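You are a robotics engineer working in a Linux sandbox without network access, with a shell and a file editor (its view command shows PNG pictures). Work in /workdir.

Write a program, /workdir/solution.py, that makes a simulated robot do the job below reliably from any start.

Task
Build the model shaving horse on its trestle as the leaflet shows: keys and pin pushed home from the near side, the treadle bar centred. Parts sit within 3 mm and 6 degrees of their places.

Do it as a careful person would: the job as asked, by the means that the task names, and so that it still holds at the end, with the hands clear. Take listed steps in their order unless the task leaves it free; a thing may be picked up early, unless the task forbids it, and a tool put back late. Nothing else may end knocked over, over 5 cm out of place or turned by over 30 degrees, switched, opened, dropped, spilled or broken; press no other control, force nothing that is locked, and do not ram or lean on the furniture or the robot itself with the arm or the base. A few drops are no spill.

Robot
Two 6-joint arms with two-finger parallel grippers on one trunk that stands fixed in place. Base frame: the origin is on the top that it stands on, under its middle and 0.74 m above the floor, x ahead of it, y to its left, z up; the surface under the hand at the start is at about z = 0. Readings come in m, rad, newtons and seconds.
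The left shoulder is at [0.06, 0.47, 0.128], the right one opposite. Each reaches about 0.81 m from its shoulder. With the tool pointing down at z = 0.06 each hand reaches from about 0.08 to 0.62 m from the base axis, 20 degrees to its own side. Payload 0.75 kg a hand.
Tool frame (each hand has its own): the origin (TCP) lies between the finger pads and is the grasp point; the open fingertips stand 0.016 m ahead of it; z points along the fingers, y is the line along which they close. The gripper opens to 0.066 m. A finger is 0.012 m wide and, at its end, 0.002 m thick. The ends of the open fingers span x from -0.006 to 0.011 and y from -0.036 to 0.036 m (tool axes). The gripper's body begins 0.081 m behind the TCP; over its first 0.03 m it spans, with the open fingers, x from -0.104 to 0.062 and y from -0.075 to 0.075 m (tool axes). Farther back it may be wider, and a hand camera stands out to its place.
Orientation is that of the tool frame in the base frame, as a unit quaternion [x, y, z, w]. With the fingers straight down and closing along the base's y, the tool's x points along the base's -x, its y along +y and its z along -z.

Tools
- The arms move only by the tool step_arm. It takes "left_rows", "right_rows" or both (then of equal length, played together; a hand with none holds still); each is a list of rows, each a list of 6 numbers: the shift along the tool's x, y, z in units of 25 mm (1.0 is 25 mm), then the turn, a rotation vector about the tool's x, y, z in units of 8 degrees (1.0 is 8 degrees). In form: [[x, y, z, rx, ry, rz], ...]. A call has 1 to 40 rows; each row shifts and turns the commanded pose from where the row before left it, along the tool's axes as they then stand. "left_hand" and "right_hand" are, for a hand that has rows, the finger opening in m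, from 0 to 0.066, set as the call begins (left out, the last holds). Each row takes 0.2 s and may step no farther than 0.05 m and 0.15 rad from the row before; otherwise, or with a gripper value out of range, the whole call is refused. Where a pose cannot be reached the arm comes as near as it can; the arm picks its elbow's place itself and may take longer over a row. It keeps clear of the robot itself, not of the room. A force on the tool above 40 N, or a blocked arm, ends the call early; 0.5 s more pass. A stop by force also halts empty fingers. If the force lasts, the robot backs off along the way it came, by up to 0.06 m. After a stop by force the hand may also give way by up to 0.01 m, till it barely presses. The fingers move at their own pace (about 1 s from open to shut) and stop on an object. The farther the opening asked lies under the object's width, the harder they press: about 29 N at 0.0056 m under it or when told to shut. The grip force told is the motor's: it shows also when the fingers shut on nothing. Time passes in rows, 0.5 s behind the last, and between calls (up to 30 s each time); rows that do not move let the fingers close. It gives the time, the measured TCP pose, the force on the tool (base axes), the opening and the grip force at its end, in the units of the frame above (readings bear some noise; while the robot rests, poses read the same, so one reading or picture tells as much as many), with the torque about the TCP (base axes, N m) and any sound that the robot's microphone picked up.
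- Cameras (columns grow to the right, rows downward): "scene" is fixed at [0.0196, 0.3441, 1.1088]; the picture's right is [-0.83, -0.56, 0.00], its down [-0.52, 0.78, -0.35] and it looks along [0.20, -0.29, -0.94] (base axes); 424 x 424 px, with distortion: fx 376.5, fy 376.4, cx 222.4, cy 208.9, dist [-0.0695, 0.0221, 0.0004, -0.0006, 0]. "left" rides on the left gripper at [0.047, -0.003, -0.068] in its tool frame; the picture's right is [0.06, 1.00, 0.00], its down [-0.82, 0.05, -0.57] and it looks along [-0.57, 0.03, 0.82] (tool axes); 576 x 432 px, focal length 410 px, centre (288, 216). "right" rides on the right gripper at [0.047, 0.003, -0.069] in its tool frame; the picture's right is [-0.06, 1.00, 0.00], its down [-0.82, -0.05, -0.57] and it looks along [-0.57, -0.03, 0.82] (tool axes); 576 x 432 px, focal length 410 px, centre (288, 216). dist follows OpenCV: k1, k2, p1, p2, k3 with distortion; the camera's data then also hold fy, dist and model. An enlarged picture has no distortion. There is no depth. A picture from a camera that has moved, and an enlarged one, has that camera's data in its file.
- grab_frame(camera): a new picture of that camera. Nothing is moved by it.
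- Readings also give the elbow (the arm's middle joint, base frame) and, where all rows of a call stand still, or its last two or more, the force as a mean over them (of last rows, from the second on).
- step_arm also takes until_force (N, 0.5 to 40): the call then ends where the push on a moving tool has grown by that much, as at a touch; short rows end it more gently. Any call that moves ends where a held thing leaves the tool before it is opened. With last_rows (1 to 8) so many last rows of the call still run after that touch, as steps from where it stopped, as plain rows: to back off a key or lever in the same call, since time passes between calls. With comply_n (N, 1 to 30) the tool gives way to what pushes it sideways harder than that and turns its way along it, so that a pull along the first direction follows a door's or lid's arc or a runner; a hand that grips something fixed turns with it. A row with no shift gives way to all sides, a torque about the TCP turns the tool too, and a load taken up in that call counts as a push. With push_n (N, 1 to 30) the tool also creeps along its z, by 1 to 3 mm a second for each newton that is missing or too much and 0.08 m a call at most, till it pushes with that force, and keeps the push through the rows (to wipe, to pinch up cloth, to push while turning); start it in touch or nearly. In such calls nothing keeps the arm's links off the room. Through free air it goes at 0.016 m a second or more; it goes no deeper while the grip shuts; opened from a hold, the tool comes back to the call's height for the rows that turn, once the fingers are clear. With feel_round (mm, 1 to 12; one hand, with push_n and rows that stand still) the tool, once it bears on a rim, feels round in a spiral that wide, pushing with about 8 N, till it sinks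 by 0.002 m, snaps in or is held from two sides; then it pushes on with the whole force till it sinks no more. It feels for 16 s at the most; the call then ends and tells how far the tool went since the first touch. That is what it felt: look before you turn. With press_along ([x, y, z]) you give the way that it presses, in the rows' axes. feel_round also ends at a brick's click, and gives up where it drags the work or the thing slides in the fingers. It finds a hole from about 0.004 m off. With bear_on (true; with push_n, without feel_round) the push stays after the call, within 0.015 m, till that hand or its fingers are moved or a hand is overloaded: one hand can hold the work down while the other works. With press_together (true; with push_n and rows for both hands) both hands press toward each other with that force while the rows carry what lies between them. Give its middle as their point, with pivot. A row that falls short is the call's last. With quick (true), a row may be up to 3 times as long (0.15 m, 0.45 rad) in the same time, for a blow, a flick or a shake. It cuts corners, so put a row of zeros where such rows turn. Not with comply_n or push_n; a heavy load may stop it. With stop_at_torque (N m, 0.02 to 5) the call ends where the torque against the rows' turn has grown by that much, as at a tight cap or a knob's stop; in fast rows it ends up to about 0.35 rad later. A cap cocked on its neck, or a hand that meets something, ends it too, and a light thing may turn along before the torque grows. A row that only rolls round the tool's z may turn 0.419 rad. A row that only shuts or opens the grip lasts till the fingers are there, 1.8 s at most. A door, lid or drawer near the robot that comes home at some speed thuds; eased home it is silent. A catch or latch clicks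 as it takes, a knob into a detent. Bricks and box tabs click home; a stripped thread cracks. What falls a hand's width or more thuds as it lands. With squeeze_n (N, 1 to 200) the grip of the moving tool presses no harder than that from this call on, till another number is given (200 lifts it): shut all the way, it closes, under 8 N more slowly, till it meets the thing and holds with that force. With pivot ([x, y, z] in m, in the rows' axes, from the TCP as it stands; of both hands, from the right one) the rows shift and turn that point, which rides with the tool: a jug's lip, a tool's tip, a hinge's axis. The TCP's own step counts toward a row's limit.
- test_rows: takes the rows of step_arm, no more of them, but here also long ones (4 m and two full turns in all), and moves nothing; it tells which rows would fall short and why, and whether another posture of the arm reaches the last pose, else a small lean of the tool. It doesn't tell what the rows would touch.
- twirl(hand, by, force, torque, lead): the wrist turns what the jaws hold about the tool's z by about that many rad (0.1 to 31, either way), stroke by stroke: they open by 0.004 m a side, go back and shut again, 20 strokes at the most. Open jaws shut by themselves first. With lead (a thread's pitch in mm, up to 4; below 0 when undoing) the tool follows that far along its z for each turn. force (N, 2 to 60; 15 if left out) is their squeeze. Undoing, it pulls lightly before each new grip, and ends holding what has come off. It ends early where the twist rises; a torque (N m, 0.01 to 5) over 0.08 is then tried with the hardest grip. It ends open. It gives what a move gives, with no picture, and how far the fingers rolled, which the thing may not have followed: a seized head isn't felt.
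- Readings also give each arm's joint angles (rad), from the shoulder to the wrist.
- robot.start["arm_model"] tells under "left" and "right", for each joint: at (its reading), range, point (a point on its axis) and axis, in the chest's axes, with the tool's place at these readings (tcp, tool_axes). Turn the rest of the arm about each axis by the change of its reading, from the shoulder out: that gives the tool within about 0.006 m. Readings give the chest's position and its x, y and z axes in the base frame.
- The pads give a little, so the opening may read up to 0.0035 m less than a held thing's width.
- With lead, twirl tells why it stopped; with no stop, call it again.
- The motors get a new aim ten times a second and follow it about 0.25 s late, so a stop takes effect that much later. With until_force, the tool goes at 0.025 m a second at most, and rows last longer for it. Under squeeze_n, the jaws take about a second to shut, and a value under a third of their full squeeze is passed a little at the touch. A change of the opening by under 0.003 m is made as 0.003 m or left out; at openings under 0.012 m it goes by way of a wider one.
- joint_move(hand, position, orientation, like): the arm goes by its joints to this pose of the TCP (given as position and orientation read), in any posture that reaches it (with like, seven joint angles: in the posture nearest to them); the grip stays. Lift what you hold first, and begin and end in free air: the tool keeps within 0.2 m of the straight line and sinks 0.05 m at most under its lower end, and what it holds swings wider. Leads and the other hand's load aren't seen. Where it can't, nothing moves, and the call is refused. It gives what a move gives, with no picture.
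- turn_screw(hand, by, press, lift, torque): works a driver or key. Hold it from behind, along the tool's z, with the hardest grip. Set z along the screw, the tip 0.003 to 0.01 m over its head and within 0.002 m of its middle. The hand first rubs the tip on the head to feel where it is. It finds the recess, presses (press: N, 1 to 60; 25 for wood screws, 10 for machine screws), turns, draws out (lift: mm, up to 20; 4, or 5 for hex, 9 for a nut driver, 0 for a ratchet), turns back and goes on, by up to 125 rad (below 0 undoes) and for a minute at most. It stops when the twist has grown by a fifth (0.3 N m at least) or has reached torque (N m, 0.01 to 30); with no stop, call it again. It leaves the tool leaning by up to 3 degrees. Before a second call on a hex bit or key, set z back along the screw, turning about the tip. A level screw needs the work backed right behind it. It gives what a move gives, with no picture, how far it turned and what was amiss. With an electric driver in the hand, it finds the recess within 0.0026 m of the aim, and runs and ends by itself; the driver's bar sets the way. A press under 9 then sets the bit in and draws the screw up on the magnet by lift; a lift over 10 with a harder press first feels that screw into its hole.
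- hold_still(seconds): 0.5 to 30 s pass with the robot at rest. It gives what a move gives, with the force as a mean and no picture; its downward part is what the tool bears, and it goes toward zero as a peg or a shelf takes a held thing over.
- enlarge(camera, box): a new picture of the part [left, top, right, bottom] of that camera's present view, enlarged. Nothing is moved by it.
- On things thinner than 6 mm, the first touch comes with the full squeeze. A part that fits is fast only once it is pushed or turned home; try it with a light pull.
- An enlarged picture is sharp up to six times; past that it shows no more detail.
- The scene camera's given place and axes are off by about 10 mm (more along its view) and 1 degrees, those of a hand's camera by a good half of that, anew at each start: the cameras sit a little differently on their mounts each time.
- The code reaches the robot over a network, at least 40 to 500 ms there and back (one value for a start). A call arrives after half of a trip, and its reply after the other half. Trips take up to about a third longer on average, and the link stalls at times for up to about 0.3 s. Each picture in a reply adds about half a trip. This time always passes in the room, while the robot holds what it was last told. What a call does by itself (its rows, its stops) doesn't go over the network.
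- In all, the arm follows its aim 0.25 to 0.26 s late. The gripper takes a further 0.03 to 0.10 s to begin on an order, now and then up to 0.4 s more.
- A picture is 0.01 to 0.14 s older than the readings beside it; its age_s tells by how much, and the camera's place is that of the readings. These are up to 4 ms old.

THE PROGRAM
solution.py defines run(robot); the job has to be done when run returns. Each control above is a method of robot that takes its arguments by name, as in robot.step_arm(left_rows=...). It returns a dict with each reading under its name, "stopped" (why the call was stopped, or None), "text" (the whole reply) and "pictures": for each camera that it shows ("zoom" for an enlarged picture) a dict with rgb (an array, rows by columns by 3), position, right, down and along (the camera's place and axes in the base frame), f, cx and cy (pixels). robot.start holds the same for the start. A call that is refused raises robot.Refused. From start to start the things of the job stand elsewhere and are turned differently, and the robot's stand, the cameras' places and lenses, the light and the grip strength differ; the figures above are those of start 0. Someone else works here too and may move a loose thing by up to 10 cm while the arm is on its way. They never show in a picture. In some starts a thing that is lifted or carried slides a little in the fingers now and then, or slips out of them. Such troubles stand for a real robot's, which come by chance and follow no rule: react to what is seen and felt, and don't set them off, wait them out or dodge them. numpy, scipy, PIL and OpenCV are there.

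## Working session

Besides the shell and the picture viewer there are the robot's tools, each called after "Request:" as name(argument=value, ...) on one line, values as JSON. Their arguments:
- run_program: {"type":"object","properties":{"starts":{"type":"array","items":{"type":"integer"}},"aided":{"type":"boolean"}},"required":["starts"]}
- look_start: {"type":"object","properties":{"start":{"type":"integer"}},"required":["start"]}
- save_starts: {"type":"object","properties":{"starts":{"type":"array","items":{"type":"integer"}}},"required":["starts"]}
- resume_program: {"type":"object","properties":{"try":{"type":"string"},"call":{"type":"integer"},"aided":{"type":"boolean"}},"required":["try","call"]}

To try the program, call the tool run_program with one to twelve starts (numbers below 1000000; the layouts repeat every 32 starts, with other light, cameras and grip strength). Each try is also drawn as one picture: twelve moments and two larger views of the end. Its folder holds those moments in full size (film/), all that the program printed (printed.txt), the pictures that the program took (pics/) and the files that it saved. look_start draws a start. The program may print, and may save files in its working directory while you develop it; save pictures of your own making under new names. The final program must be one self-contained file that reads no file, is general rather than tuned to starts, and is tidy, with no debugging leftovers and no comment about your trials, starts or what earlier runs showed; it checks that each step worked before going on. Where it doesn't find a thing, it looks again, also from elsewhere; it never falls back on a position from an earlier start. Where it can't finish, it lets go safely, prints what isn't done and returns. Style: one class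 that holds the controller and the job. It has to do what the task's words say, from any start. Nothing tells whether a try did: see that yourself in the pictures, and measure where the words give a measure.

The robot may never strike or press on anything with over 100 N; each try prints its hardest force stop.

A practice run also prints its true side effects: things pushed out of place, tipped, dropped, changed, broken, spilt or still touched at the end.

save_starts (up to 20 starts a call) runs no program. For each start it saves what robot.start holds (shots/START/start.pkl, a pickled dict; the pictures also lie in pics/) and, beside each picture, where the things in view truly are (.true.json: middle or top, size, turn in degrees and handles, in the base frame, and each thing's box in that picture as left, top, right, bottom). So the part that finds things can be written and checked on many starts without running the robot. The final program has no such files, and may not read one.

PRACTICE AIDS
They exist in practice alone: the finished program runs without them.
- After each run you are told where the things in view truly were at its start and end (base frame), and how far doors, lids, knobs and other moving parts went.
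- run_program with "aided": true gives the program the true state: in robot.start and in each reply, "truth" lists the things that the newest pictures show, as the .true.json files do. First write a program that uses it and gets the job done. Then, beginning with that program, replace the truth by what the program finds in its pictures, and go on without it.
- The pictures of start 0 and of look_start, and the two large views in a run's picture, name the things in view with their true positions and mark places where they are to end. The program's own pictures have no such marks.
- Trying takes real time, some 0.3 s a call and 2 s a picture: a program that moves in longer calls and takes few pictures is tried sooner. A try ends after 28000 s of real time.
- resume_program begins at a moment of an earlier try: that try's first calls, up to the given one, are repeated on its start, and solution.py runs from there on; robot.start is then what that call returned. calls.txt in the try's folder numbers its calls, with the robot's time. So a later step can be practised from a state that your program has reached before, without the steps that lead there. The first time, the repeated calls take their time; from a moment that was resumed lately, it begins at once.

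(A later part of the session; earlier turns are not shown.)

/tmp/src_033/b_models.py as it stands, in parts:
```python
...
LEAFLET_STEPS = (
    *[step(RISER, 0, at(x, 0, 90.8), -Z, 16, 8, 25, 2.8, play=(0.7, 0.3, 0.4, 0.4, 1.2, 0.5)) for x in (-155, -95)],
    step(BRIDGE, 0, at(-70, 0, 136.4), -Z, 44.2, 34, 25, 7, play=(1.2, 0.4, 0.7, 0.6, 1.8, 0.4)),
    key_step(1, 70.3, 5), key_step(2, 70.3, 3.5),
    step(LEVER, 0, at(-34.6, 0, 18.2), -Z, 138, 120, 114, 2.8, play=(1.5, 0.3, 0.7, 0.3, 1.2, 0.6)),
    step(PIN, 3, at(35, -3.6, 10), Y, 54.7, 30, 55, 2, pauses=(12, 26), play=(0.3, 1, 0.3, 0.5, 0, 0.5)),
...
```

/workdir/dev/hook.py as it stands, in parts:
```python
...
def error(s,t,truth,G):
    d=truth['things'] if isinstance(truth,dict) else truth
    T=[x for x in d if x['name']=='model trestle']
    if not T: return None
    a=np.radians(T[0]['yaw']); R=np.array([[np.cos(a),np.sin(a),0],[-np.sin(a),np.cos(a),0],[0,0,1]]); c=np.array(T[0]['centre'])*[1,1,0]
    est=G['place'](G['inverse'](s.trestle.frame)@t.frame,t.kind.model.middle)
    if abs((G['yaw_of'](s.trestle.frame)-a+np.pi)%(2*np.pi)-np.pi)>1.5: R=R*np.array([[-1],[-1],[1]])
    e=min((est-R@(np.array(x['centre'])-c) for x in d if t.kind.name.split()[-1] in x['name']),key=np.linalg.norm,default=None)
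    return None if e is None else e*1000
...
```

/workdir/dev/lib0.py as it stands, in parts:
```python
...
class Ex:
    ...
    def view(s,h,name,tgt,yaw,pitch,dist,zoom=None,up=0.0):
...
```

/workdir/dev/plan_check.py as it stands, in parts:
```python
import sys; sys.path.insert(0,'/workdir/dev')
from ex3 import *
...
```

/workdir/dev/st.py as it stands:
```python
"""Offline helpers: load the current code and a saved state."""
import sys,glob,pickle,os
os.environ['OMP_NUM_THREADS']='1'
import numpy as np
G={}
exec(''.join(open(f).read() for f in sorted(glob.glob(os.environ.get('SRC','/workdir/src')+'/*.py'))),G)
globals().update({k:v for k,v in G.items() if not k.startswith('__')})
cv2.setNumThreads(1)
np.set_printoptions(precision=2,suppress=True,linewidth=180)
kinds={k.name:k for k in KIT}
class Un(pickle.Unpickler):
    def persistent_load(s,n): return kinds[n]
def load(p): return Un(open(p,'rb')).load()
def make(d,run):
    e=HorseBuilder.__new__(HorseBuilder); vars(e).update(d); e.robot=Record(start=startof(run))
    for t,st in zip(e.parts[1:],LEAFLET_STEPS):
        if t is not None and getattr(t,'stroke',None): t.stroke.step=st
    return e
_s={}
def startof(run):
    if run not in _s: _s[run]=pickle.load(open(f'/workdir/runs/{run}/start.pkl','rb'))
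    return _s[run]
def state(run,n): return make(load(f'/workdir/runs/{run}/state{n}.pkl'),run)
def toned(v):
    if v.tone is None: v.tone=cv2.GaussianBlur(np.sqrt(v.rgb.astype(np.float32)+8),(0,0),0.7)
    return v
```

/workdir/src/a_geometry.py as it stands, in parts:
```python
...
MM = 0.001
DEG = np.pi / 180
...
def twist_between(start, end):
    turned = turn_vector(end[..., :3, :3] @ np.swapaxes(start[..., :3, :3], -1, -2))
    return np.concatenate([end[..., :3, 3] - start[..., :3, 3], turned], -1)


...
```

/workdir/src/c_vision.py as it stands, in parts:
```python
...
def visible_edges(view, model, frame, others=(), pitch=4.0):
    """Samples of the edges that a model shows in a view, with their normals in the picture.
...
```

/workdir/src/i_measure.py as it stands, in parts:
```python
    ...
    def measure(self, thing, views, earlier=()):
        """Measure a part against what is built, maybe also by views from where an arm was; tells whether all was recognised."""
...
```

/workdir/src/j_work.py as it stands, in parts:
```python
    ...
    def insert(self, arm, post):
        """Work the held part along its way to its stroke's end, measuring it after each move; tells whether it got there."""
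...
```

```bash
cd /workdir && W=150 ./lg 034_start98 1077 1135 | head -44; ./lg 034_start98 1200 1930 'ERR|insert|look_on|wiggle' | sed -E 's/ang \[[^]]*\]//' | awk '{printf "%s; ", $0} END{print ""}' | sed 's/depth //g; s/off //g' | cut -c1-3000
```

```text
1077 > insert R
1079 fit_camera False R #227 sh 0.20 [0. 0. 0.][0. 0. 0.] 
1079 fit_load sh 0.49 [0. 0. 0.][0. 0. 0.] 
1079 A #228 sh 0.65/0.75 [284. 39.][1. 211.] arm [-0.6 -0.1 0.9][-0. -0.2 -0.1] 
1083 fit_camera L #229 sh 0.54 [-1.6 -0.3 -0.9][0.1 -0.5 -0.3] 
1083 fit_load sh 0.64 [0.1 -0.8 -0.1][0.6 -0.1 -0.5] 
1083 A #230 sh 0.66/0.77 [284. 77. 41.][8. 277. 209.] arm [0.5 -0.6 -0.1][0.2 0. -0.2] 
1083 depth 65.8 off [-0.2 0.6 -0.] ang [-0.1 0.4 0.1] ERR [0.2 0.3 0.6] 
1085 approach R left [-0. -0.3 5.8][0.5 -0.4 -0.1] 
1087 approach R left [1.7 0.1 2.1][0.4 -0.3 -0.2] 
1089 approach R left [1.7 -1.7 1.][0.2 0. -0.1] 
1091 approach R left [-0.7 0.9 1.8][-0. 0.1 0.1] 
1093 approach R left [-1. -0. -2.][-0.1 -0.1 -0.] 
1095 A #231 sh 0.72/0.80 [275. 117.][1. 252.] arm [-0.5 0.4 0.4][-0. -0.1 -0.1] 
1098 fit_camera L #232 sh 0.52 [4.7 -1.9 -1.7][0.2 2.5 -0.8] 
1098 fit_load sh 0.54 [3.4 -1. -1.5][0.3 -0.7 0.7] 
1098 A #233 sh 0.65/0.70 [275. 86. 114.][0. 227. 252.] arm [3.4 -1.2 -1.][0.1 -0.5 0.7] 
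1098 depth 51.2 off [0.7 2.1 0.] ang [0.5 -0.1 0.9] ERR [0.6 3. -0.8] 
1100 approach R left [-0.3 0.9 0.3][0.1 -0.1 0.1] 
1102 approach R left [0.5 0.8 1.7][0.3 -0.4 -0.] 
1104 approach R left [0.3 -0.4 -0.8][-0. -0.1 0.] 
1106 approach R left [-0.7 -0.3 2.1][0.1 -0.2 -0.] 
1108 approach R left [0.3 -0.3 -1.5][-0.1 0.1 0.1] 
1110 fit_load sh 0.48 [0. 0. 0.][0. 0. 0.] 
1110 A #234 sh 0.67/0.66 [270. 87.][1. 234.] arm [0.3 0.2 0.6][-0.2 -0.5 -0.1] 
1113 fit_camera L #235 sh 0.50 [-2.2 0.5 -2.4][-0.2 -0.7 -0.6] 
1113 fit_load sh 0.47 [0. 0. 0.][0. 0. 0.] 
1113 A #236 sh 0.62/0.61 [270. 73. 50.][0. 267. 236.] arm [0.1 0.4 0.2][-0.1 -0.5 0.] 
1113 depth 54.2 off [-0.2 -0.4 -0.] ang [1.5 0.2 -0.3] ERR [-0.4 4.2 0.] 
1115 approach R left [-0.8 1.3 0.4][0.2 0.1 0.1] 
1117 approach R left [1.8 1.5 1.4][0.3 -0.3 0.1] 
1119 approach R left [1.9 -0.4 -0.6][0.2 -0.1 -0.1] 
1121 approach R left [-0.6 0.2 0.8][0.1 0.1 -0.] 
1123 approach R left [0.7 -0.9 0.8][0.1 -0.1 -0.1] 
1125 fit_load sh 0.74 [-3. -0.9 -0.8][0.2 1. -0.1] 
1125 A #237 sh 0.72/0.79 [275. 113.][1. 259.] arm [-2.5 -0.9 -0.2][0.4 1.2 -0.1] 
1128 fit_camera L #238 sh 0.48 [5.1 -2.3 -0.2][0.2 0.9 -1.6] 
1128 fit_load sh 0.46 [0. 0. 0.][0. 0. 0.] 
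1128 A #239 sh 0.66/0.71 [269. 163. 49.][1. 180. 273.] arm [1.5 0.7 -0.2][-0.1 0.9 -0.4] 
1128 depth 50.4 off [0. -3. -0.] ang [-2.3 1.1 -0.9] ERR [0.1 3. -0.] 
1130 approach R left [-0.2 0.7 -0.4][0. -0.1 0.2] 
1132 A #240 sh 0.76/0.81 [268. 150.][0. 271.] arm [0. 1.4 1.3][-0.2 0.1 -0.3] 
1135 fit_camera L #241 sh 0.57 [-0.5 -0.2 -1.6][-1.2 0.4 -0.4] 
1135 fit_load sh 0.62 [0.3 -0.8 -2.8][-0.4 0.2 -0.5] 
1213 48.6 [2.3 -1.5 0.1]  ERR [-0.5 2.4 -3.3] ; 1227 53.5 [-0.6 0.1 -0.]  ERR [-0.2 3.8 -2.3] ; 1237 53.0 [-0.3 -1.5 -0.]  ERR [-0.7 4.4 -0.2] ; 1248 49.7 [0.2 -1.8 0.]  ERR [-0.5 2.7 -1.3] ; 1255 52.3 [-0.9 1.2 -0.]  ERR [-1.6 4.7 -0.5] ; 1268 51.5 [1.5 -3.6 0.]  ERR [0.9 1.9 0.3] ; 1280 50.8 [-1.7 2.1 -0.]  ERR [-1.6 5. -0.5] ; 1289 49.8 [1.9 -4.4 0.]  ERR [1.5 2.8 -1.8] ; 1296 52.9 [0.7 -1. 0.]  ERR [0.7 2.9 0.7] ; 1305 51.8 [-0.4 -0.6 -0.]  ERR [-0.1 2.7 0.4] ; 1314 49.1 [0.5 -1.1 0.]  ERR [-0.4 3.9 -1.2] ; 1320 46.2 [0.6 -1.4 0.]  ERR [0.8 3.9 0.8] ; 1321 wiggle R r 2.3 left [0.3 1. -2.][-0.2 -0. -0.] ; 1327 45.4 [-0.5 -0.1 -0.]  ERR [-1.5 3.4 1.3] ; 1342 51.0 [0.5 -1.7 0.]  ERR [-1.4 3.9 1.] ; 1349 49.9 [-1.9 1.9 -0.1]  ERR [-3.5 5.9 0.8] ; 1360 48.5 [1.5 -4.6 0.]  ERR [-1.2 2. -1.3] ; 1374 51.9 [1.3 -2.6 0.]  ERR [-0.5 0.7 1.] ; 1384 53.5 [-0.5 -0.6 -0.]  ERR [-1.3 1.7 1.4] ; 1397 50.0 [-2. 1.4 -0.1]  ERR [-2.7 4.3 0.9] ; 1410 52.1 [2.6 -4.2 0.1]  ERR [-0.8 1.1 0.8] ; 1423 49.7 [0.1 3.6 -0.]  ERR [-2.8 5.4 0.4] ; 1436 50.9 [1.4 -4.5 0.]  ERR [-0.6 1.7 0.5] ; 1443 50.3 [-1.8 2.5 -0.1]  ERR [-3.2 5.1 0.1] ; 1450 49.3 [2.8 -4.8 0.1]  ERR [-0.9 1.9 -1.8] ; 1457 52.6 [-2.1 1.6 -0.1]  ERR [-1.9 4.2 -0.7] ; 1472 52.8 [0.3 -5.2 0.]  ERR [-2.2 0.5 0.6] ; 1488 50.4 [-0.7 3.9 -0.]  ERR [-2.7 4.9 -0.8] ; 1496 54.5 [0.7 -3.1 0.]  ERR [-2. 3.7 2.4] ; 1511 49.2 [0.1 0.6 0.]  ERR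 [-2.6 6.1 0.4] ; 1517 46.4 [1.4 -4.3 0.1]  ERR [-1.4 1.5 0.1] ; 1518 wiggle R r 3.0 left [-0.7 0.4 -2.][-0.3 0. 0.2] ; 1523 43.9 [-3.4 3.2 -0.1]  ERR [-2.6 4.5 0.5] ; 1534 51.7 [3.7 -3.3 0.1]  ERR [-1.3 1.4 1.5] ; 1549 52.2 [1.8 0.1 0.]  ERR [-0.8 1.4 1.2] ; 1560 51.3 [-1.3 -0.6 -0.]  ERR [-1.5 2.7 1.] ; 1569 49.6 [-1.5 3.5 -0.]  ERR [-3.8 6. 0.8] ; 1579 53.8 [2.1 -4.8 0.]  ERR [-2.5 2.4 1.4] ; 1592 49.6 [-5.1 4.7 -0.1]  ERR [-4.3 6.4 -0.5] ; 1602 48.1 [-2.7 -5.1 -0.]  ERR [-7. 4.6 -2.6] ; 1615 53.5 [-1.2 -0.9 -0.]  ERR [-8.6 3.5 0.3] ; 1631 51.2 [-1.3 -1.7 -0.]  ERR [-9.5 4. 0.1] ; 1637 < insert False (547s); 1637 48.6 [0.1 0.2 0.]  ERR [-10.2 4. -0.3] ; 1642 look_on spread 1.55 eyes [-3.5 12.9 10.5] [11.5 19.9 1.2] (7s); 1645 > insert R; 1651 65.1 [-3.1 0.5 -0.]  ERR [-9.4 2.3 -0.8] ; 1663 51.4 [4.4 -0. 0.1]  ERR [-4.3 4.2 -0.1] ; 1677 53.5 [0.4 -3. 0.]  ERR [-4.7 2. -0.3] ; 1686 49.7 [1.8 1. 0.]  ERR [-1.4 3.5 -3.] ; 1694 55.0 [0.7 -3. 0.]  ERR [-2. 1.7 0.2] ; 1710 54.5 [2.8 -0.7 0.]  ERR [1.5 2.3 0.7] ; 1722 51.4 [-3.7 -2.8 -0.]  ERR [-2.4 0.6 0.4] ; 1731 48.2 [3.9 0.3 0.]  ERR [1.1 1.4 -2.6] ; 1742 52.7 [-2.5 -1.8 -0.]  ERR [-2.9 1.7 -0.2] ; 1757 49.3 [3.9 -1.6 0.]  ERR [1.3 1.4 -1.6] ; 1770 51.9 [-2.7 -0.9 -0.]  ERR [-2.1 1.2 -0.2] ; 1782 49.3 [5.3 -1.6 0.1]  ERR [2.2 1.5 -2.5] ; 1795 53.9 [-3.9 -1.5 -0.1]  ERR [-2.3 1.2 -0.1] ; 1810 48.9 [2.9 -3.1 0.1]  ERR [1.7 0.6 -0.8] ; 1817 51.2 [-3.3 0.3 -0.1]  ERR [-2.7 1.5 -0.4] ; 1828 48.4 [5. -1.7 0.1]  ERR [3.1 0.5 -2.1] ; 1837 52.1 [-4.1 -0.2 -0.1]  ERR [-1.2 1.6 -0.8] ; 1852 50.6 [5.6 -2.3 0.1]  ERR [4.2 1.2 -3.3] ; 1864 54.2 
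```

```bash
cd /workdir && python3 -c "
import cv2,glob,numpy as np
cv2.imwrite('/tmp/m.png',np.concatenate([cv2.imread(glob.glob('runs/034_start98/ov/%03d*'%n)[0]) for n in (233,239)],0))"
```

```text
(no output)
```

View /tmp/m.png

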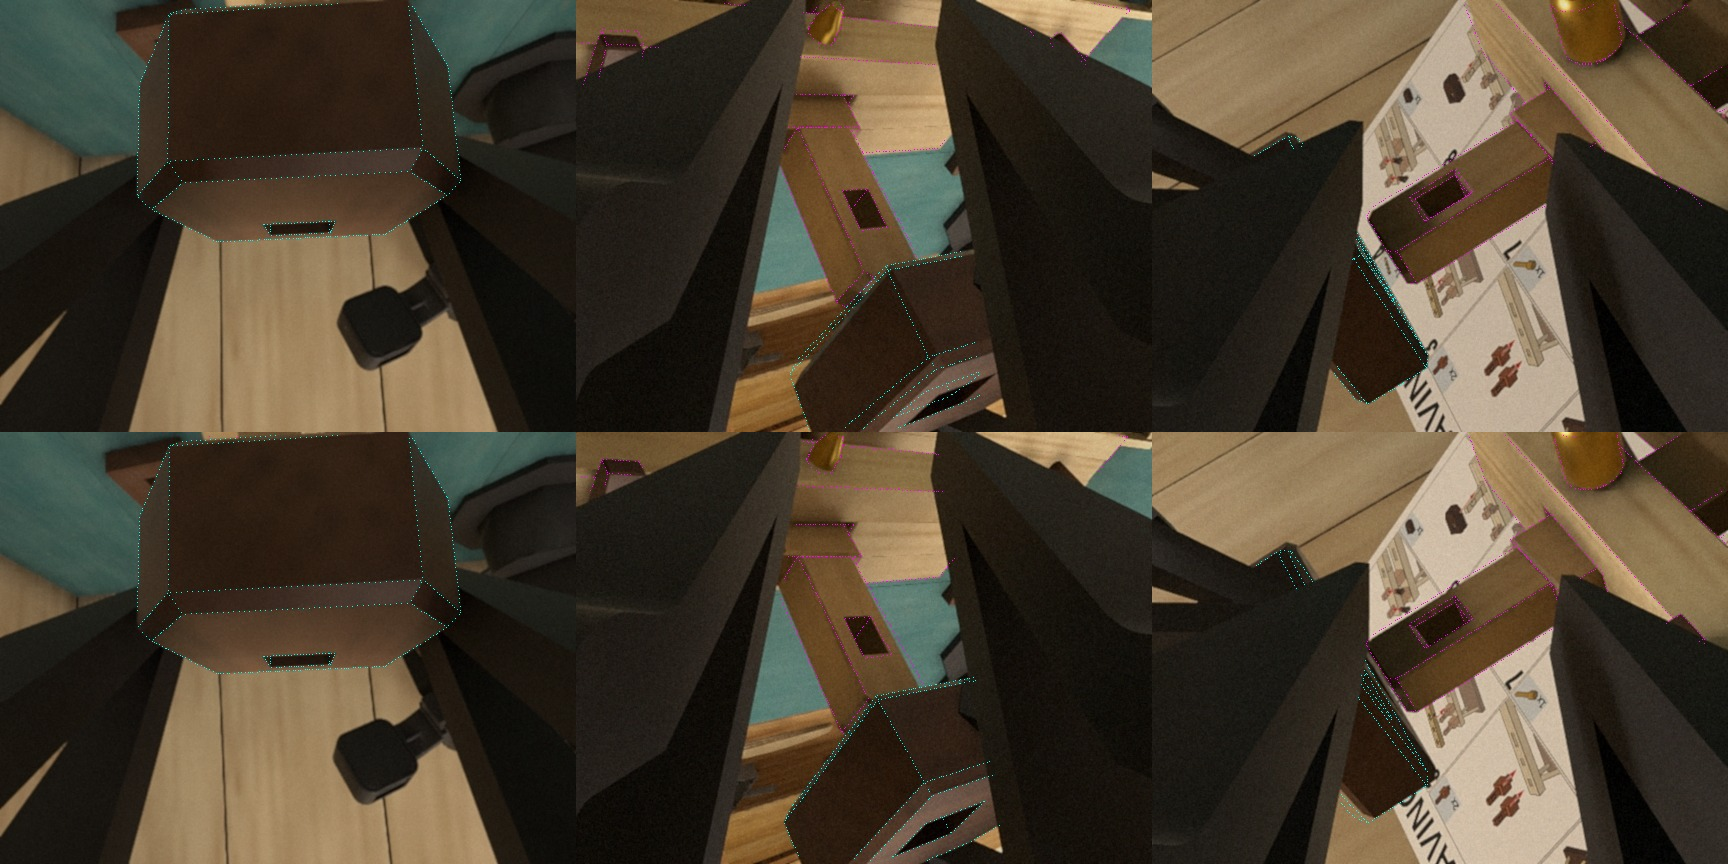

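```bash
cd /workdir && cat > dev/cor.py <<'E'
"""Replay saved measure() calls."""
from st import *
import hook
def records(run,a=0,b=9999,name='measure'):
    for f in sorted(glob.glob(f'/workdir/runs/{run}/cor/*_{name}.pkl')):
        n=int(os.path.basename(f)[:4])
        if a<=n<=b:
            d,args,truth=load(f); e=make(d,run)
            for x in args:
                for v in (x if isinstance(x,(list,tuple)) else [x]):
                    if hasattr(v,'rgb'): toned(v)
            yield n,e,args,truth
def err(e,t,truth): return hook.error(e,t,truth,G)
def overlay(view,items,others=()):
    im=view.rgb.copy()
    for i,(m,f) in enumerate(items):
        x=visible_edges(view,m,f,[x for j,x in enumerate(items) if j!=i]+list(others),pitch=3)
        q=np.round(x.pixels).astype(int); im[q[:,1],q[:,0]]=(0,255,255) if i==len(items)-1 else (255,0,255)
    return im
def show(ims,cols,path='/tmp/m.png'):
    h,w=ims[0].shape[:2]; W=np.zeros((h*((len(ims)+cols-1)//cols),w*cols,3),np.uint8)
    for k,i in enumerate(ims): W[k//cols*h:k//cols*h+i.shape[0],k%cols*w:k%cols*w+i.shape[1]]=i
    cv2.imwrite(path,W[...,::-1])
E
cat > /tmp/a.py <<'E'
import sys; sys.path.insert(0,'/workdir/dev')
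from cor import *
np.set_printoptions(precision=1)
for n,e,a,truth in records('034_start98',1070,1160):
    T={t['name']:t for t in truth}
    L=e.parts[6]; 
    print(n,len(a),[(k.split()[-1],T[k]['centre'],T[k]['yaw'],T[k]['tilt']) for k in('model trestle','maple lever','walnut horse head') if k in T], 'lever est',twist_between(e.trestle.frame@LEAFLET_STEPS[5].seat,L.frame)/np.repeat([MM,DEG],3))
E
timeout 300 python3 /tmp/a.py
```

```text
1079 2 [('trestle', [0.367, 0.035, 0.064], -90.0, 0), ('lever', [0.367, 0.068, 0.116], -90.0, 4), ('head', [0.366, 0.058, 0.244], -90.0, 2)] lever est [-0.1 -2.7 -0.2 -1.4  0.1  0.3]
1083 3 [('trestle', [0.367, 0.035, 0.064], -90.0, 0), ('lever', [0.367, 0.068, 0.116], -90.0, 4), ('head', [0.367, 0.06, 0.244], -90.0, 1)] lever est [ 0.  -2.7  0.4 -1.3 -0.1 -0.1]
1095 2 [('trestle', [0.367, 0.035, 0.064], -90.0, 0), ('lever', [0.367, 0.068, 0.116], -90.0, 4), ('head', [0.367, 0.059, 0.229], -90.0, 2)] lever est [ 0.  -3.6  0.4 -1.8 -0.1 -0.1]
1098 3 [('trestle', [0.367, 0.035, 0.064], -90.0, 0), ('lever', [0.367, 0.068, 0.116], -90.0, 4), ('head', [0.366, 0.059, 0.231], -90.0, 2)] lever est [-0.1 -2.2  0.3 -1.3  0.1 -0.1]
1110 2 [('trestle', [0.367, 0.035, 0.064], -90.0, 0), ('lever', [0.367, 0.068, 0.116], -90.0, 4), ('head', [0.363, 0.06, 0.23], -91.0, 1)] lever est [-0.1 -2.5  0.5 -1.4 -0.  -0.3]
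1113 3 [('trestle', [0.367, 0.035, 0.064], -90.0, 0), ('lever', [0.367, 0.068, 0.116], -90.0, 4), ('head', [0.362, 0.059, 0.233], -91.0, 1)] lever est [ 0.  -2.8  0.4 -1.4 -0.1 -0.3]
1125 2 [('trestle', [0.367, 0.035, 0.064], -90.0, 0), ('lever', [0.367, 0.068, 0.116], -90.0, 4), ('head', [0.362, 0.06, 0.226], -91.0, 2)] lever est [-0.2 -2.8  0.4 -1.5  0.  -0.1]
1128 3 [('trestle', [0.367, 0.035, 0.064], -90.0, 0), ('lever', [0.367, 0.068, 0.116], -90.0, 4), ('head', [0.361, 0.06, 0.229], -91.0, 2)] lever est [ 0.1 -2.6  0.1 -1.5  0.   0.2]
1132 2 [('trestle', [0.367, 0.035, 0.064], -90.0, 0), ('lever', [0.367, 0.068, 0.116], -90.0, 4), ('head', [0.364, 0.059, 0.228], -90.0, 2)] lever est [ 0.3 -4.3  0.3 -2.2 -0.2  0.2]
1135 3 [('trestle', [0.367, 0.035, 0.064], -90.0, 0), ('lever', [0.367, 0.068, 0.116], -90.0, 4), ('head', [0.363, 0.059, 0.23], -90.0, 2)] lever est [ 0.1 -4.2  0.4 -2.5 -0.2 -0.1]
1145 2 [('trestle', [0.367, 0.035, 0.064], -90.0, 0), ('lever', [0.367, 0.068, 0.116], -90.0, 4), ('head', [0.362, 0.061, 0.227], -90.0, 3)] lever est [-0.1 -5.6  0.6 -3.1 -0.1 -0.1]
1148 3 [('trestle', [0.367, 0.035, 0.064], -90.0, 0), ('lever', [0.367, 0.068, 0.116], -90.0, 4), ('head', [0.361, 0.06, 0.23], -90.0, 3)] lever est [-0.1 -4.1  0.4 -2.5  0.1 -0.1]
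1152 2 [('trestle', [0.367, 0.035, 0.064], -90.0, 0), ('lever', [0.367, 0.068, 0.116], -90.0, 4), ('head', [0.363, 0.06, 0.227], -90.0, 3)] lever est [ 0.  -4.3  0.3 -2.6 -0.  -0.2]
1156 3 [('trestle', [0.367, 0.035, 0.064], -90.0, 0), ('lever', [0.367, 0.068, 0.116], -90.0, 4), ('head', [0.362, 0.06, 0.23], -90.0, 2)] lever est [ 0.1 -3.8  0.4 -2.3 -0.2 -0. ]
```

```bash
cd /workdir && cat dev/mv.py | head -20; python3 dev/mv.py 034_start98 1084 1125 r | cut -c1-190
```

```text
import pickle,sys,numpy as np
np.set_printoptions(precision=1,suppress=True,linewidth=220,sign=' ',formatter={'float':lambda x:f'{x:6.1f}'})
import glob
M=pickle.load(open(glob.glob(f'runs/{sys.argv[1]}*/moves.pkl')[0],'rb'))
a,b=int(sys.argv[2]),int(sys.argv[3])
for m in M:
    if a<=m['n']<=b and (len(sys.argv)<5 or m['arm'][0]==sys.argv[4]):
        print(m['n'],m['arm'][0],m['by'][:5].ljust(5),'dq',(m['j']-m['j0'])*1e3,'w',''.join('+' if w>0 else '-' for w in m['way']),'q-cmd',(m['j']-m['cmd'])*1e3,'q-aim',(m['j']-m['aim'])*1e3)
        if m['by']=='travel': print('    q',np.array2string(m['j'],formatter={'float':lambda x:f'{x:.2f}'}))
1084 r appro dq [  -3.2    7.6   25.0  -10.2  -13.3  -10.0] w -++--- q-cmd [   2.5   10.2   -5.7   -1.6   11.2    2.4] q-aim [   0.3    7.3   -3.1   -3.7    4.5   -2.8]
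1085 r appro dq [   5.8   -6.8   26.2   11.6  -17.9   -7.0] w +-++-- q-cmd [  -3.6   51.7   -3.5   -6.7   13.3    4.5] q-aim [   0.1    8.5    0.7   -0.0    3.3    0.7]
1086 r appro dq [  -5.0   -6.9   -5.2   -5.0  -10.3   -2.0] w ------ q-cmd [   3.6   47.4   10.6   -2.1    4.8    3.0] q-aim [   1.3   -3.5   -4.7   -2.0   -7.0   -1.2]
1087 r appro dq [   6.7   -3.9   29.2    9.1   -5.4   -8.0] w +-++-- q-cmd [  -1.7   49.4   -0.8   -7.6    9.4    4.8] q-aim [   2.0    0.6    3.1   -0.9    3.9    1.2]
1088 r appro dq [  -8.8    3.7  -20.9  -10.5   11.9   10.0] w -+--++ q-cmd [   2.2    5.8   15.3   -4.5   -3.4   -2.7] q-aim [  -0.8   -3.7    3.6   -3.4   -0.5    0.8]
1089 r appro dq [  11.8   -1.1   14.5    6.9  -15.5   -7.0] w +-++-- q-cmd [   2.3   52.3   -5.7  -11.6    8.4    8.4] q-aim [   5.0    3.2   -3.4   -4.5    0.3    4.2]
1090 r appro dq [ -10.1    3.2  -17.9   -3.6   15.9    7.0] w -+--++ q-cmd [   3.5    5.6   14.1   -3.1   -3.2   -2.3] q-aim [   0.9   -1.6    0.2   -0.1   -0.1    0.8]
1091 r appro dq [   3.5  -10.6   34.8   10.2  -25.8  -17.0] w +-++-- q-cmd [  -0.2   46.6    9.4   -8.4   -1.5    1.4] q-aim [  -1.6   -4.2   13.6    2.1   -9.7   -5.8]
1092 r appro dq [  -1.8   11.3  -33.3  -13.6   24.1   17.0] w -+--++ q-cmd [   5.6    5.5   15.7   -6.6   -5.0   -1.9] q-aim [   2.6   -0.9    1.8   -3.5   -1.8    0.8]
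1093 r appro dq [   0.9   -3.0    7.0   14.0   -5.5   -9.0] w +-++-- q-cmd [  -1.9   52.0   -4.8   -7.0    8.4    4.2] q-aim [  -2.5    4.1  -12.8    2.4    8.9    2.2]
1099 r appro dq [  -2.3   -0.5  -19.1  -10.0   15.1   33.0] w -+--++ q-cmd [   2.8    3.3   15.0   -1.1   -1.2   -5.9] q-aim [  -1.5   -2.6    0.2    4.0    2.8   -3.6]
1100 r appro dq [   6.4   -7.3   25.6    3.2  -19.2   -5.0] w +-++-- q-cmd [  -1.8   48.6   -0.0   -9.0    7.8    4.9] q-aim [  -1.2   -2.0    3.5   -0.8    0.2    1.9]
1101 r appro dq [  -8.0    5.2    2.1   -0.3   -8.6   -7.0] w -+---- q-cmd [   0.4    2.6   20.6   -0.6   -0.7   -1.1] q-aim [  -3.1   -2.0    5.6    1.9   -8.4   -5.1]
1102 r appro dq [   8.3   -4.3   15.9    7.1   -0.9   -2.0] w +-++-- q-cmd [  -2.0   51.3   -1.4   -7.6    7.1    2.9] q-aim [  -0.8    1.7    0.1    1.0    6.9    3.3]
1103 r appro dq [  -6.8   11.8  -32.2   -5.0   13.4    6.0] w -+--++ q-cmd [   0.2    9.1    9.3    2.5    1.5   -5.6] q-aim [  -1.7    5.5  -10.7    4.0    4.1   -1.1]
1104 r appro dq [   8.4  -12.6   28.1    3.3  -18.0   -6.0] w +-++-- q-cmd [  -0.9   51.3   -5.4   -8.8    8.7    4.8] q-aim [   0.7    0.9   -4.0   -0.6    2.4    3.3]
1105 r appro dq [  -5.5    9.5  -24.0  -10.3   18.6    9.0] w -+--++ q-cmd [   2.3   11.0    3.8   -1.8    5.0   -3.1] q-aim [   1.2    2.4   -6.6   -3.0    4.8    1.9]
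1106 r appro dq [   3.5   -6.0   27.3   14.0  -21.2  -14.0] w +-++-- q-cmd [  -2.5   55.3   -4.7   -5.4    7.4    1.6] q-aim [  -1.3    4.4   -0.7    3.1   -0.2   -1.7]
1107 r appro dq [  -3.5    2.8  -14.1  -11.9   13.6   11.0] w -+--++ q-cmd [   2.9    8.9   11.1   -1.1    1.1   -5.2] q-aim [   1.2   -0.8    6.6   -0.8   -2.8   -1.1]
1108 r appro dq [   5.9   -8.9   13.6    6.8  -14.5   -6.0] w +-++-- q-cmd [  -0.7   52.4   -5.5   -8.9    6.3    5.7] q-aim [   1.1   -1.8   -1.2   -2.0   -1.1    3.3]
1114 r appro dq [ -14.3   22.3  -46.4   13.8   44.4   16.0] w -+-+++ q-cmd [   2.1    7.6   12.4   -3.6    0.9   -3.4] q-aim [  -0.2   -1.8    2.0    4.3   -1.7    1.2]
1115 r appro dq [   4.4   -8.4   24.3    1.2  -14.5  -12.0] w +-++-- q-cmd [  -3.1   51.1   -1.3   -7.4    7.4    4.2] q-aim [  -1.8   -2.2    3.6   -2.5    0.5   -0.1]
1116 r appro dq [  -3.9    6.3   -2.9   -1.2  -11.5   -7.0] w -+---- q-cmd [   2.4    7.6   12.1   -1.4   -3.9   -2.9] q-aim [   0.2   -0.9    0.7   -0.7  -11.1   -7.1]
1117 r appro dq [   6.8  -12.9   32.6    8.0   -4.0    0.0] w +-++-- q-cmd [  -1.2   46.4    8.8   -6.8   -1.7    1.4] q-aim [   1.0   -5.8   11.6   -0.7    1.1    3.6]
1118 r appro dq [  -7.0    9.0  -24.1   -5.0   10.4    3.0] w -+--++ q-cmd [   2.3    3.2   20.8    1.6   -2.9   -8.1] q-aim [  -0.0   -4.8    9.1    2.3   -4.7   -4.1]
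1119 r appro dq [   9.2   -2.8    8.1    2.3   -5.0   -1.0] w +-++-- q-cmd [   1.5   47.4    3.2   -9.9    4.3    5.6] q-aim [   3.2    0.4   -4.4   -3.4    6.6    5.6]
1120 r appro dq [  -9.0    5.0  -12.1   -5.2    2.9    8.0] w -+--++ q-cmd [   2.5    1.5   25.1   -0.2   -8.6   -3.8] q-aim [   0.2   -2.6    5.1   -0.6   -6.7    2.9]
1121 r appro dq [   5.2   -3.8   15.8    7.1   -8.8  -15.0] w +-++-- q-cmd [  -0.6   48.7    3.5   -9.9    4.4    3.6] q-aim [  -0.6    1.5   -0.8   -1.5    0.7   -1.4]
1122 r appro dq [  -4.3    2.0  -11.6   -5.9    5.9    7.0] w -+--++ q-cmd [   3.5   -1.6   33.6    0.7  -17.5  -10.4] q-aim [   1.1   -4.4    9.3    0.6   -9.6   -5.1]
1123 r appro dq [   6.6    0.0    8.2    7.1   -3.9   -4.0] w +-++-- q-cmd [   1.4   51.5   -0.3   -9.5    6.7    5.9] q-aim [   1.7    3.6   -4.3   -0.3    2.7    1.6]
```

```bash
cd /workdir && cat > ins <<'E'
#!/usr/bin/env python3
"""ins RUNPREFIX [part] [maxrounds]: one line per insertion: depth(lateral off | vision error)"""
import sys,glob,re,numpy as np
part=sys.argv[2] if len(sys.argv)>2 else ''; mx=int(sys.argv[3]) if len(sys.argv)>3 else 14
for f in sorted(glob.glob(f'/workdir/runs/{sys.argv[1]}*/log.txt')):
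    cur=None; name=''
    for l in open(f):
        m=re.match(r'\[(\d+) (\d+)s\] *(.*)',l)
        if not m: continue
        n,t,s=int(m[1]),int(m[2]),m[3]
        if s.startswith('=== checkpoint'): name=s.split(None,3)[3]
        if 'look_on' in s and 'spread' in s: sp=s.split('spread')[1].split()[0]
        if s.startswith('> insert'): cur=[]; n0=n; arm=s[-1]
        elif s.startswith('< insert') and cur is not None:
            if part in name: print(f.split('/')[-2][9:],name,arm,n0,f'+{n-n0}',s.split()[2],'sp',sp,' '.join(cur if len(cur)<=mx else cur[:mx//2]+[f'..{len(cur)-mx}..']+cur[-mx//2:]))
            cur=None
        elif cur is not None:
            if 'progress' in s:
                v=[np.array(x.split(),float) for x in re.findall(r'\[([^]]*)\]',s)]; d=float(s.split('depth')[1].split()[0])
                ax=[0,2] if name in('key','pin','treadle bar') else [0,1]
                cur.append(f'{d:.0f}({np.linalg.norm(v[0]):.1f}'+(f'|{np.linalg.norm(v[2][ax]):.1f})' if len(v)>2 else ')'))
            elif 'wiggle' in s: cur.append('W')
            elif 'STOP' in s: cur.append('STOP')
E
chmod +x ins; ./ins 034
```

```text
101 riser L 113 +38 True sp 0.59 42(1.5|0.6) 19(0.5|0.9) 19(0.8|0.8) 20(1.2|0.8) 18(0.6|0.9) 10(0.2|0.2) 1(0.4|0.4)
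101 riser L 193 +49 True sp 0.81 35(0.3|0.9) 15(1.6|1.5) 17(1.5|0.8) 12(0.7|0.7) 0(0.2|0.9)
101 bridge L 274 +76 True sp 0.51 63(0.3|0.7) 47(0.6|0.5) 48(2.2|0.8) 47(1.6|0.8) 47(1.9|1.3) 47(1.7|2.0) 45(0.4|1.8) 39(1.2|1.0) 24(0.5|2.3) 10(0.3|0.6) 1(0.2|0.4)
104 riser L 116 +18 True sp 0.62 38(1.0|1.5) 19(0.4|1.8) 8(0.3|1.9) 1(0.4|1.5)
104 riser L 172 +26 True sp 0.52 38(1.4|1.5) 19(0.7|1.9) 19(0.5|1.7) 10(0.5|1.8) 0(0.3|1.0)
104 bridge L 231 +1 False sp 0.53 
104 bridge L 302 +1 False sp 0.56 
104 bridge L 373 +163 False sp 0.57 65(7.0|6.3) 46(1.0|6.2) 47(0.4|5.4) 44(0.7|7.6) W 44(0.4|7.4) 46(1.8|9.7) ..14.. 44(2.5|5.5) W 44(2.5|4.0) 47(0.4|4.4) 44(3.1|4.1) W 42(6.0|9.5)
104 bridge L 544 +22 True sp 0.49 66(1.1|1.3) 46(0.5|1.1) 36(2.3|1.5) 24(0.8|1.8) 10(1.4|1.4) 0(0.6|1.3)
96 riser L 113 +18 True sp 0.60 35(5.3|0.7) 18(0.4|0.9) 11(0.8|0.3) 0(0.6|1.1)
96 riser L 172 +68 True sp 0.84 36(3.5|1.1) 19(1.3|0.7) 20(1.2|0.4) 21(0.6|0.1) 18(0.7|1.1) 12(0.4|0.3) 0(0.3|0.0)
96 bridge L 272 +163 False sp 0.57 64(1.1|1.1) 47(3.0|2.0) 47(2.0|4.1) 47(1.8|3.9) 47(2.1|5.3) 46(1.3|7.6) 46(0.8|8.4) ..18.. W 44(1.2|7.3) 46(0.9|6.7) 47(0.8|6.6) 44(2.7|6.8) W 44(1.9|6.8)
96 bridge L 441 +32 True sp 0.56 61(2.2|0.7) 51(1.1|0.9) 47(0.5|1.6) 38(1.3|0.9) 23(0.6|1.7) 8(0.6|2.6) 1(1.1|0.6)
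98 riser L 113 +36 True sp 0.53 38(0.6|1.1) 18(1.1|2.2) 18(0.8|3.5) 18(1.1|3.3) 19(0.9|4.5) 18(0.8|4.0) 11(1.3|1.0) 1(1.1|1.9)
98 riser L 185 +34 True sp 0.48 37(1.9|1.2) 18(0.7|0.6) 19(0.8|0.7) 18(0.6|0.5) 12(0.4|0.5) 2(0.2|0.4)
98 bridge L 253 +50 True sp 0.54 62(0.9|0.4) 46(2.0|0.3) 46(1.0|0.9) 47(0.9|1.7) 47(1.7|1.3) 46(0.9|2.2) 36(0.4|1.1) 24(0.4|1.1) 8(0.6|1.2) 0(0.2|0.3)
98 key L 364 +41 True sp 0.93 51(9.1|1.8) 39(2.9|1.4) 38(0.4|0.8) 33(0.2|1.2) 23(0.3|1.1) 12(0.6|0.6) 3(0.5|0.4) 1(1.0|0.3)
98 key L 499 +37 True sp 0.65 49(8.1|0.9) 38(0.7|0.3) 39(1.2|1.0) 38(0.9|0.2) 38(0.1|0.4) 31(0.6|0.7) 23(1.2|1.2) 13(0.4|1.2) 6(0.8|1.0) 2(0.8|0.9)
98 lever L 591 +165 True sp 1.57 159(2.9|1.6) 142(0.8|2.1) 140(3.6|1.7) 142(2.2|1.9) 141(3.2|0.9) 142(1.0|1.7) 140(4.6|1.8) ..6.. 89(1.0|0.9) 75(0.7|1.1) 59(1.5|0.9) 40(0.6|0.6) 28(1.9|0.7) 14(1.8|0.8) 0(1.1|0.3)
98 lever L 782 +8 True sp 0.62 -0(2.8|0.2) 2(1.4|0.5) -1(1.3|0.6)
98 pin R 822 +45 True sp 0.59 66(6.5|1.6) 59(1.2|1.4) 57(0.6|1.4) 49(1.0|0.5) 39(0.2|0.2) 31(0.5|0.2) 22(0.6|0.6) 14(0.4|0.7) 5(0.4|0.7) 0(0.1|0.1)
98 treadle bar R 899 +68 True sp 2.48 76(8.2|0.6) 67(0.7|0.2) 70(2.3|2.7) 67(2.9|1.0) 70(2.1|1.2) 67(0.5|0.9) 62(1.4|1.8) 53(3.1|0.6) 49(0.6|0.7) 40(1.7|1.7)
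98 treadle bar L 994 +23 True sp 1.69 38(3.2|2.7) 34(1.8|3.1) 25(1.1|3.0) 18(1.5|3.4) 9(2.3|4.7) -0(2.4|5.1)
98 treadle bar L 1041 +3 True sp 0.90 0(1.8|2.8)
98 head R 1077 +560 False sp 1.59 66(0.6|0.4) 51(2.2|3.1) 54(0.4|4.2) 50(3.0|3.0) 50(1.2|3.8) 50(2.5|3.9) 48(1.7|3.4) ..38.. 51(1.4|3.1) 50(3.8|7.1) 54(5.2|3.5) 50(6.9|7.7) 48(5.8|8.4) 54(1.5|9.3) 51(2.1|10.3)
98 head R 1645 +277 True sp 1.55 65(3.1|9.7) 51(4.4|6.0) 54(3.0|5.1) 50(2.1|3.8) 55(3.1|2.6) 54(2.9|2.7) 51(4.6|2.5) ..12.. 50(2.8|3.8) 54(3.0|1.2) 48(0.5|2.4) 43(0.2|0.7) 28(1.3|0.5) 10(0.8|0.9) 0(0.7|0.6)
98 key L 2101 +27 True sp 0.62 50(8.9|1.0) 39(0.5|0.6) 30(0.5|0.5) 22(0.1|0.3) 13(0.5|0.3) 4(0.5|1.4) 1(0.9|1.5)
98 seat R 2185 +80 True sp 0.92 40(2.9|1.1) 21(2.1|0.7) 21(1.7|0.9) 21(0.8|0.4) 19(1.8|0.8) 5(0.3|0.4) 3(0.5|0.5) 1(0.4|0.4)
```

```bash
cd /workdir && W=150 ./lg 034_start104 215 240; W=150 ./lg 034_start104 365 392;  W=150 ./lg 034_start96 268 300 'A #|depth|fit_|look'
```

```text
216 approach L left [-0.3 -0.3 -0.7][-0.1 -0. 0.6] 
217 glide L by [-0.1 -0.2 -20.7] left [0.7 0.7 0.9][0.2 -0.2 -0.4] 
218 locate #28 sh 0.85 col 0.94 m 152 d [-0.1 0. -0.][0.1 0.1 -0.] arm [0.1 -0. 0.2][-0.3 -0.4 0.] 
220 approach L left [0.6 0.5 -0.][0. -0.1 -0.2] 
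222 squeeze gap 43.3 
223 glide L by [0. 0. 40.] left [0.2 -0.1 1.4][-0.2 -0. 0.1] 
224 fit_grip sh 0.72 gap 43.3 [-1.2 0.4 0.7][-0.3 -0.9 -0.2]#29 
224 < pick (10s)
226 STOP stopped in row 4 (left hand): the held thing left the tool; the commanded pose is now the measured one
226 travel False L 
228 look_on spread 0.53 eyes [-15.5 -26.8 1.6] [8. -29.9 1.6] 
229 fit_camera R sh 0.64 [-1.5 -1. -0.1][0.1 0.1 -0.2] 
231 > insert L
232 < insert False 
233 === checkpoint 233 bridge
233 > search bridge:lost@[32.4 11.2 0.]
365 glide L by [0. 0. 40.] left [0.2 -0.9 0.6][-0.2 -0.1 -0.2] 
366 fit_grip sh 0.76 gap 43.3 [-0.4 -0.1 0.3][0.1 -0.2 0.5]#39 
366 < pick (10s)
370 look_on spread 0.57 eyes [8. -29.9 1.6] [8. -29.9 1.6] 
371 fit_camera R sh 0.72 [-0.3 -0.8 1.2][0.2 -0.2 0.1] 
373 > insert L
375 fit_camera L #40 sh 0.49 [0.3 6.2 -0.9][0.4 0.1 0.1] 
375 fit_load sh 0.69 [-2.5 -1.4 1.4][0.1 -0.5 -0.4] 
375 A #41 sh 0.72/0.68 [218. 187.][6. 402.] arm [-3.1 -1.2 1.3][0.3 -0.4 -0.9] 
375 depth 65.2 off [-4.2 -5.6 0.] ang [0.6 0.6 -1.1] ERR [-5.1 -3.7 0.1] 
377 approach L left [-0.6 -1.6 2.5][-0.1 -0.3 -0.2] 
379 approach L left [-0.8 0.2 1.1][-0.4 -0.1 0.5] 
381 approach L left [0.7 0.7 1.2][0.1 -0.1 -0.1] 
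383 approach L left [0.1 -0.3 -1.5][0.1 0.1 -0.2] 
385 approach L left [0. 0.2 -0.][-0.2 0.1 -0.1] 
387 fit_load sh 0.72 [1.2 0. -0.7][0.2 0.5 0.4] 
387 A #42 sh 0.72/0.67 [224. 223.][20. 402.] arm [1. 0.6 -0.9][0.1 -0.1 0.6] 
387 depth 46.0 off [-0.6 0.8 0.] ang [-0. 0.5 0.7] ERR [-5.6 -2.6 -1.] 
389 approach L left [0.4 0.2 2.6][0. -0.2 0.1] 
391 approach L left [0.5 0.6 -2.][-0.1 -0.1 0.2] 
269 look_on spread 0.57 eyes [-0. -31. 1.6] [-0. -31. 1.6] 
270 fit_camera R sh 0.67 [-0.6 0. 0.4][-0. 0.1 -0.2] 
274 fit_camera L sh 0.86 [0.7 0.5 -0.4][-0.2 0. -0.1] 
274 fit_load sh 0.62 [-0. 0.3 0.2][-0.5 0. -0.] 
274 A #40 sh 0.67/0.64 [254. 146.][29. 386.] arm [-0.2 0.1 -0.1][-0.1 0.1 -0.1] 
274 depth 64.1 off [-0.9 0.6 0.] ang [-0. -0.3 -0.4] ERR [-0.7 -0.9 -0.2] 
286 fit_load sh 0.59 [0.1 -1.9 -0.2][0.1 -0.1 -0.1] 
286 A #41 sh 0.67/0.65 [267. 191.][21. 404.] arm [-0.1 -2.4 -0.3][-0.1 -0.1 -0.1] 
286 depth 47.1 off [2.9 -0.7 0.] ang [0. 0. -0.1] ERR [2. 0. -0.4] 
290 fit_load sh 0.63 [-1.3 -0.5 0.3][-0.1 -0.3 0.2] 
290 A #42 sh 0.68/0.67 [273. 202.][14. 396.] arm [-1.2 -1.3 0.3][-0.2 -0.6 0.3] 
290 depth 46.7 off [1.5 -1.3 0.] ang [0.3 0. 0.5] ERR [3.7 -1.8 -0.8] 
300 fit_load sh 0.53 [0.1 0.1 -0.2][0.1 -0. -0.2] 
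300 A #43 sh 0.65/0.62 [270. 165.][11. 399.] arm [0.5 -0.1 -0.2][0.3 -0. -0.5] 
300 depth 46.9 off [-0.5 1.7 0.] ang [-0.1 0. -0.6] ERR [3.8 -0.8 -0.7] 
```

```bash
cd /workdir && python3 -c "
import cv2,glob,numpy as np
cv2.imwrite('/tmp/m.png',np.concatenate([cv2.imread(glob.glob('runs/034_start%d/ov/%03d*'%n)[0]) for n in ((104,42),(96,42))],0))"
```

```text
(no output)
```

View /tmp/m.png

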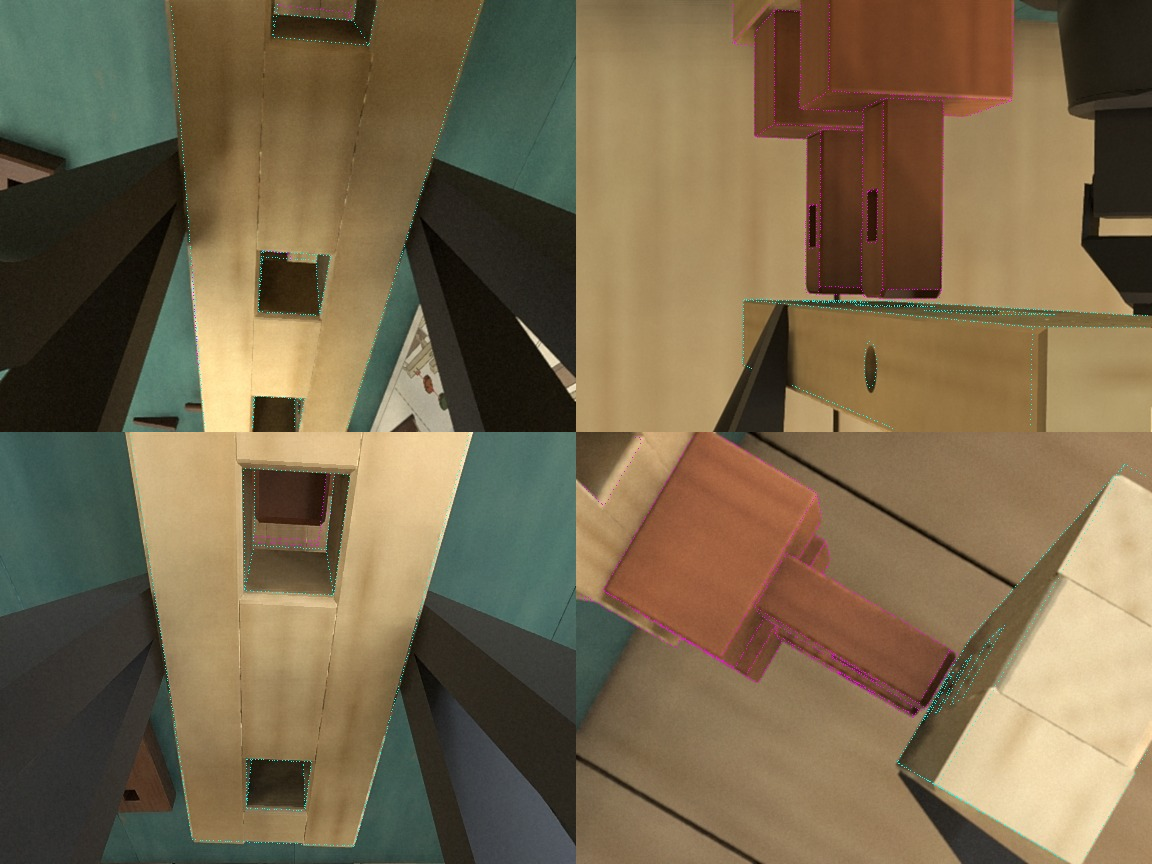

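```bash
cd /workdir && cat > /tmp/a.py <<'E'
import sys; sys.path.insert(0,'/workdir/dev')
from cor import *
ims=[]
for run,n0,n1 in (('034_start96',274,274),('034_start104',375,375),('034_start101',276,280),('034_start98',255,258)):
    for n,e,a,truth in records(run,n0,n1):
        ims.append(a[1][1].rgb); break
for run,n0,n1 in (('034_start98',595,600),('034_start96',225,272)):
    for n,e,a,truth in records(run,n0,n1,'measure' if n0>500 else 'locate'):
        im=(a[1][1] if n0>500 else a[1]).rgb
    ims.append(im)
show(ims,3)
E
timeout 300 python3 /tmp/a.py
```

```text
(no output)
```

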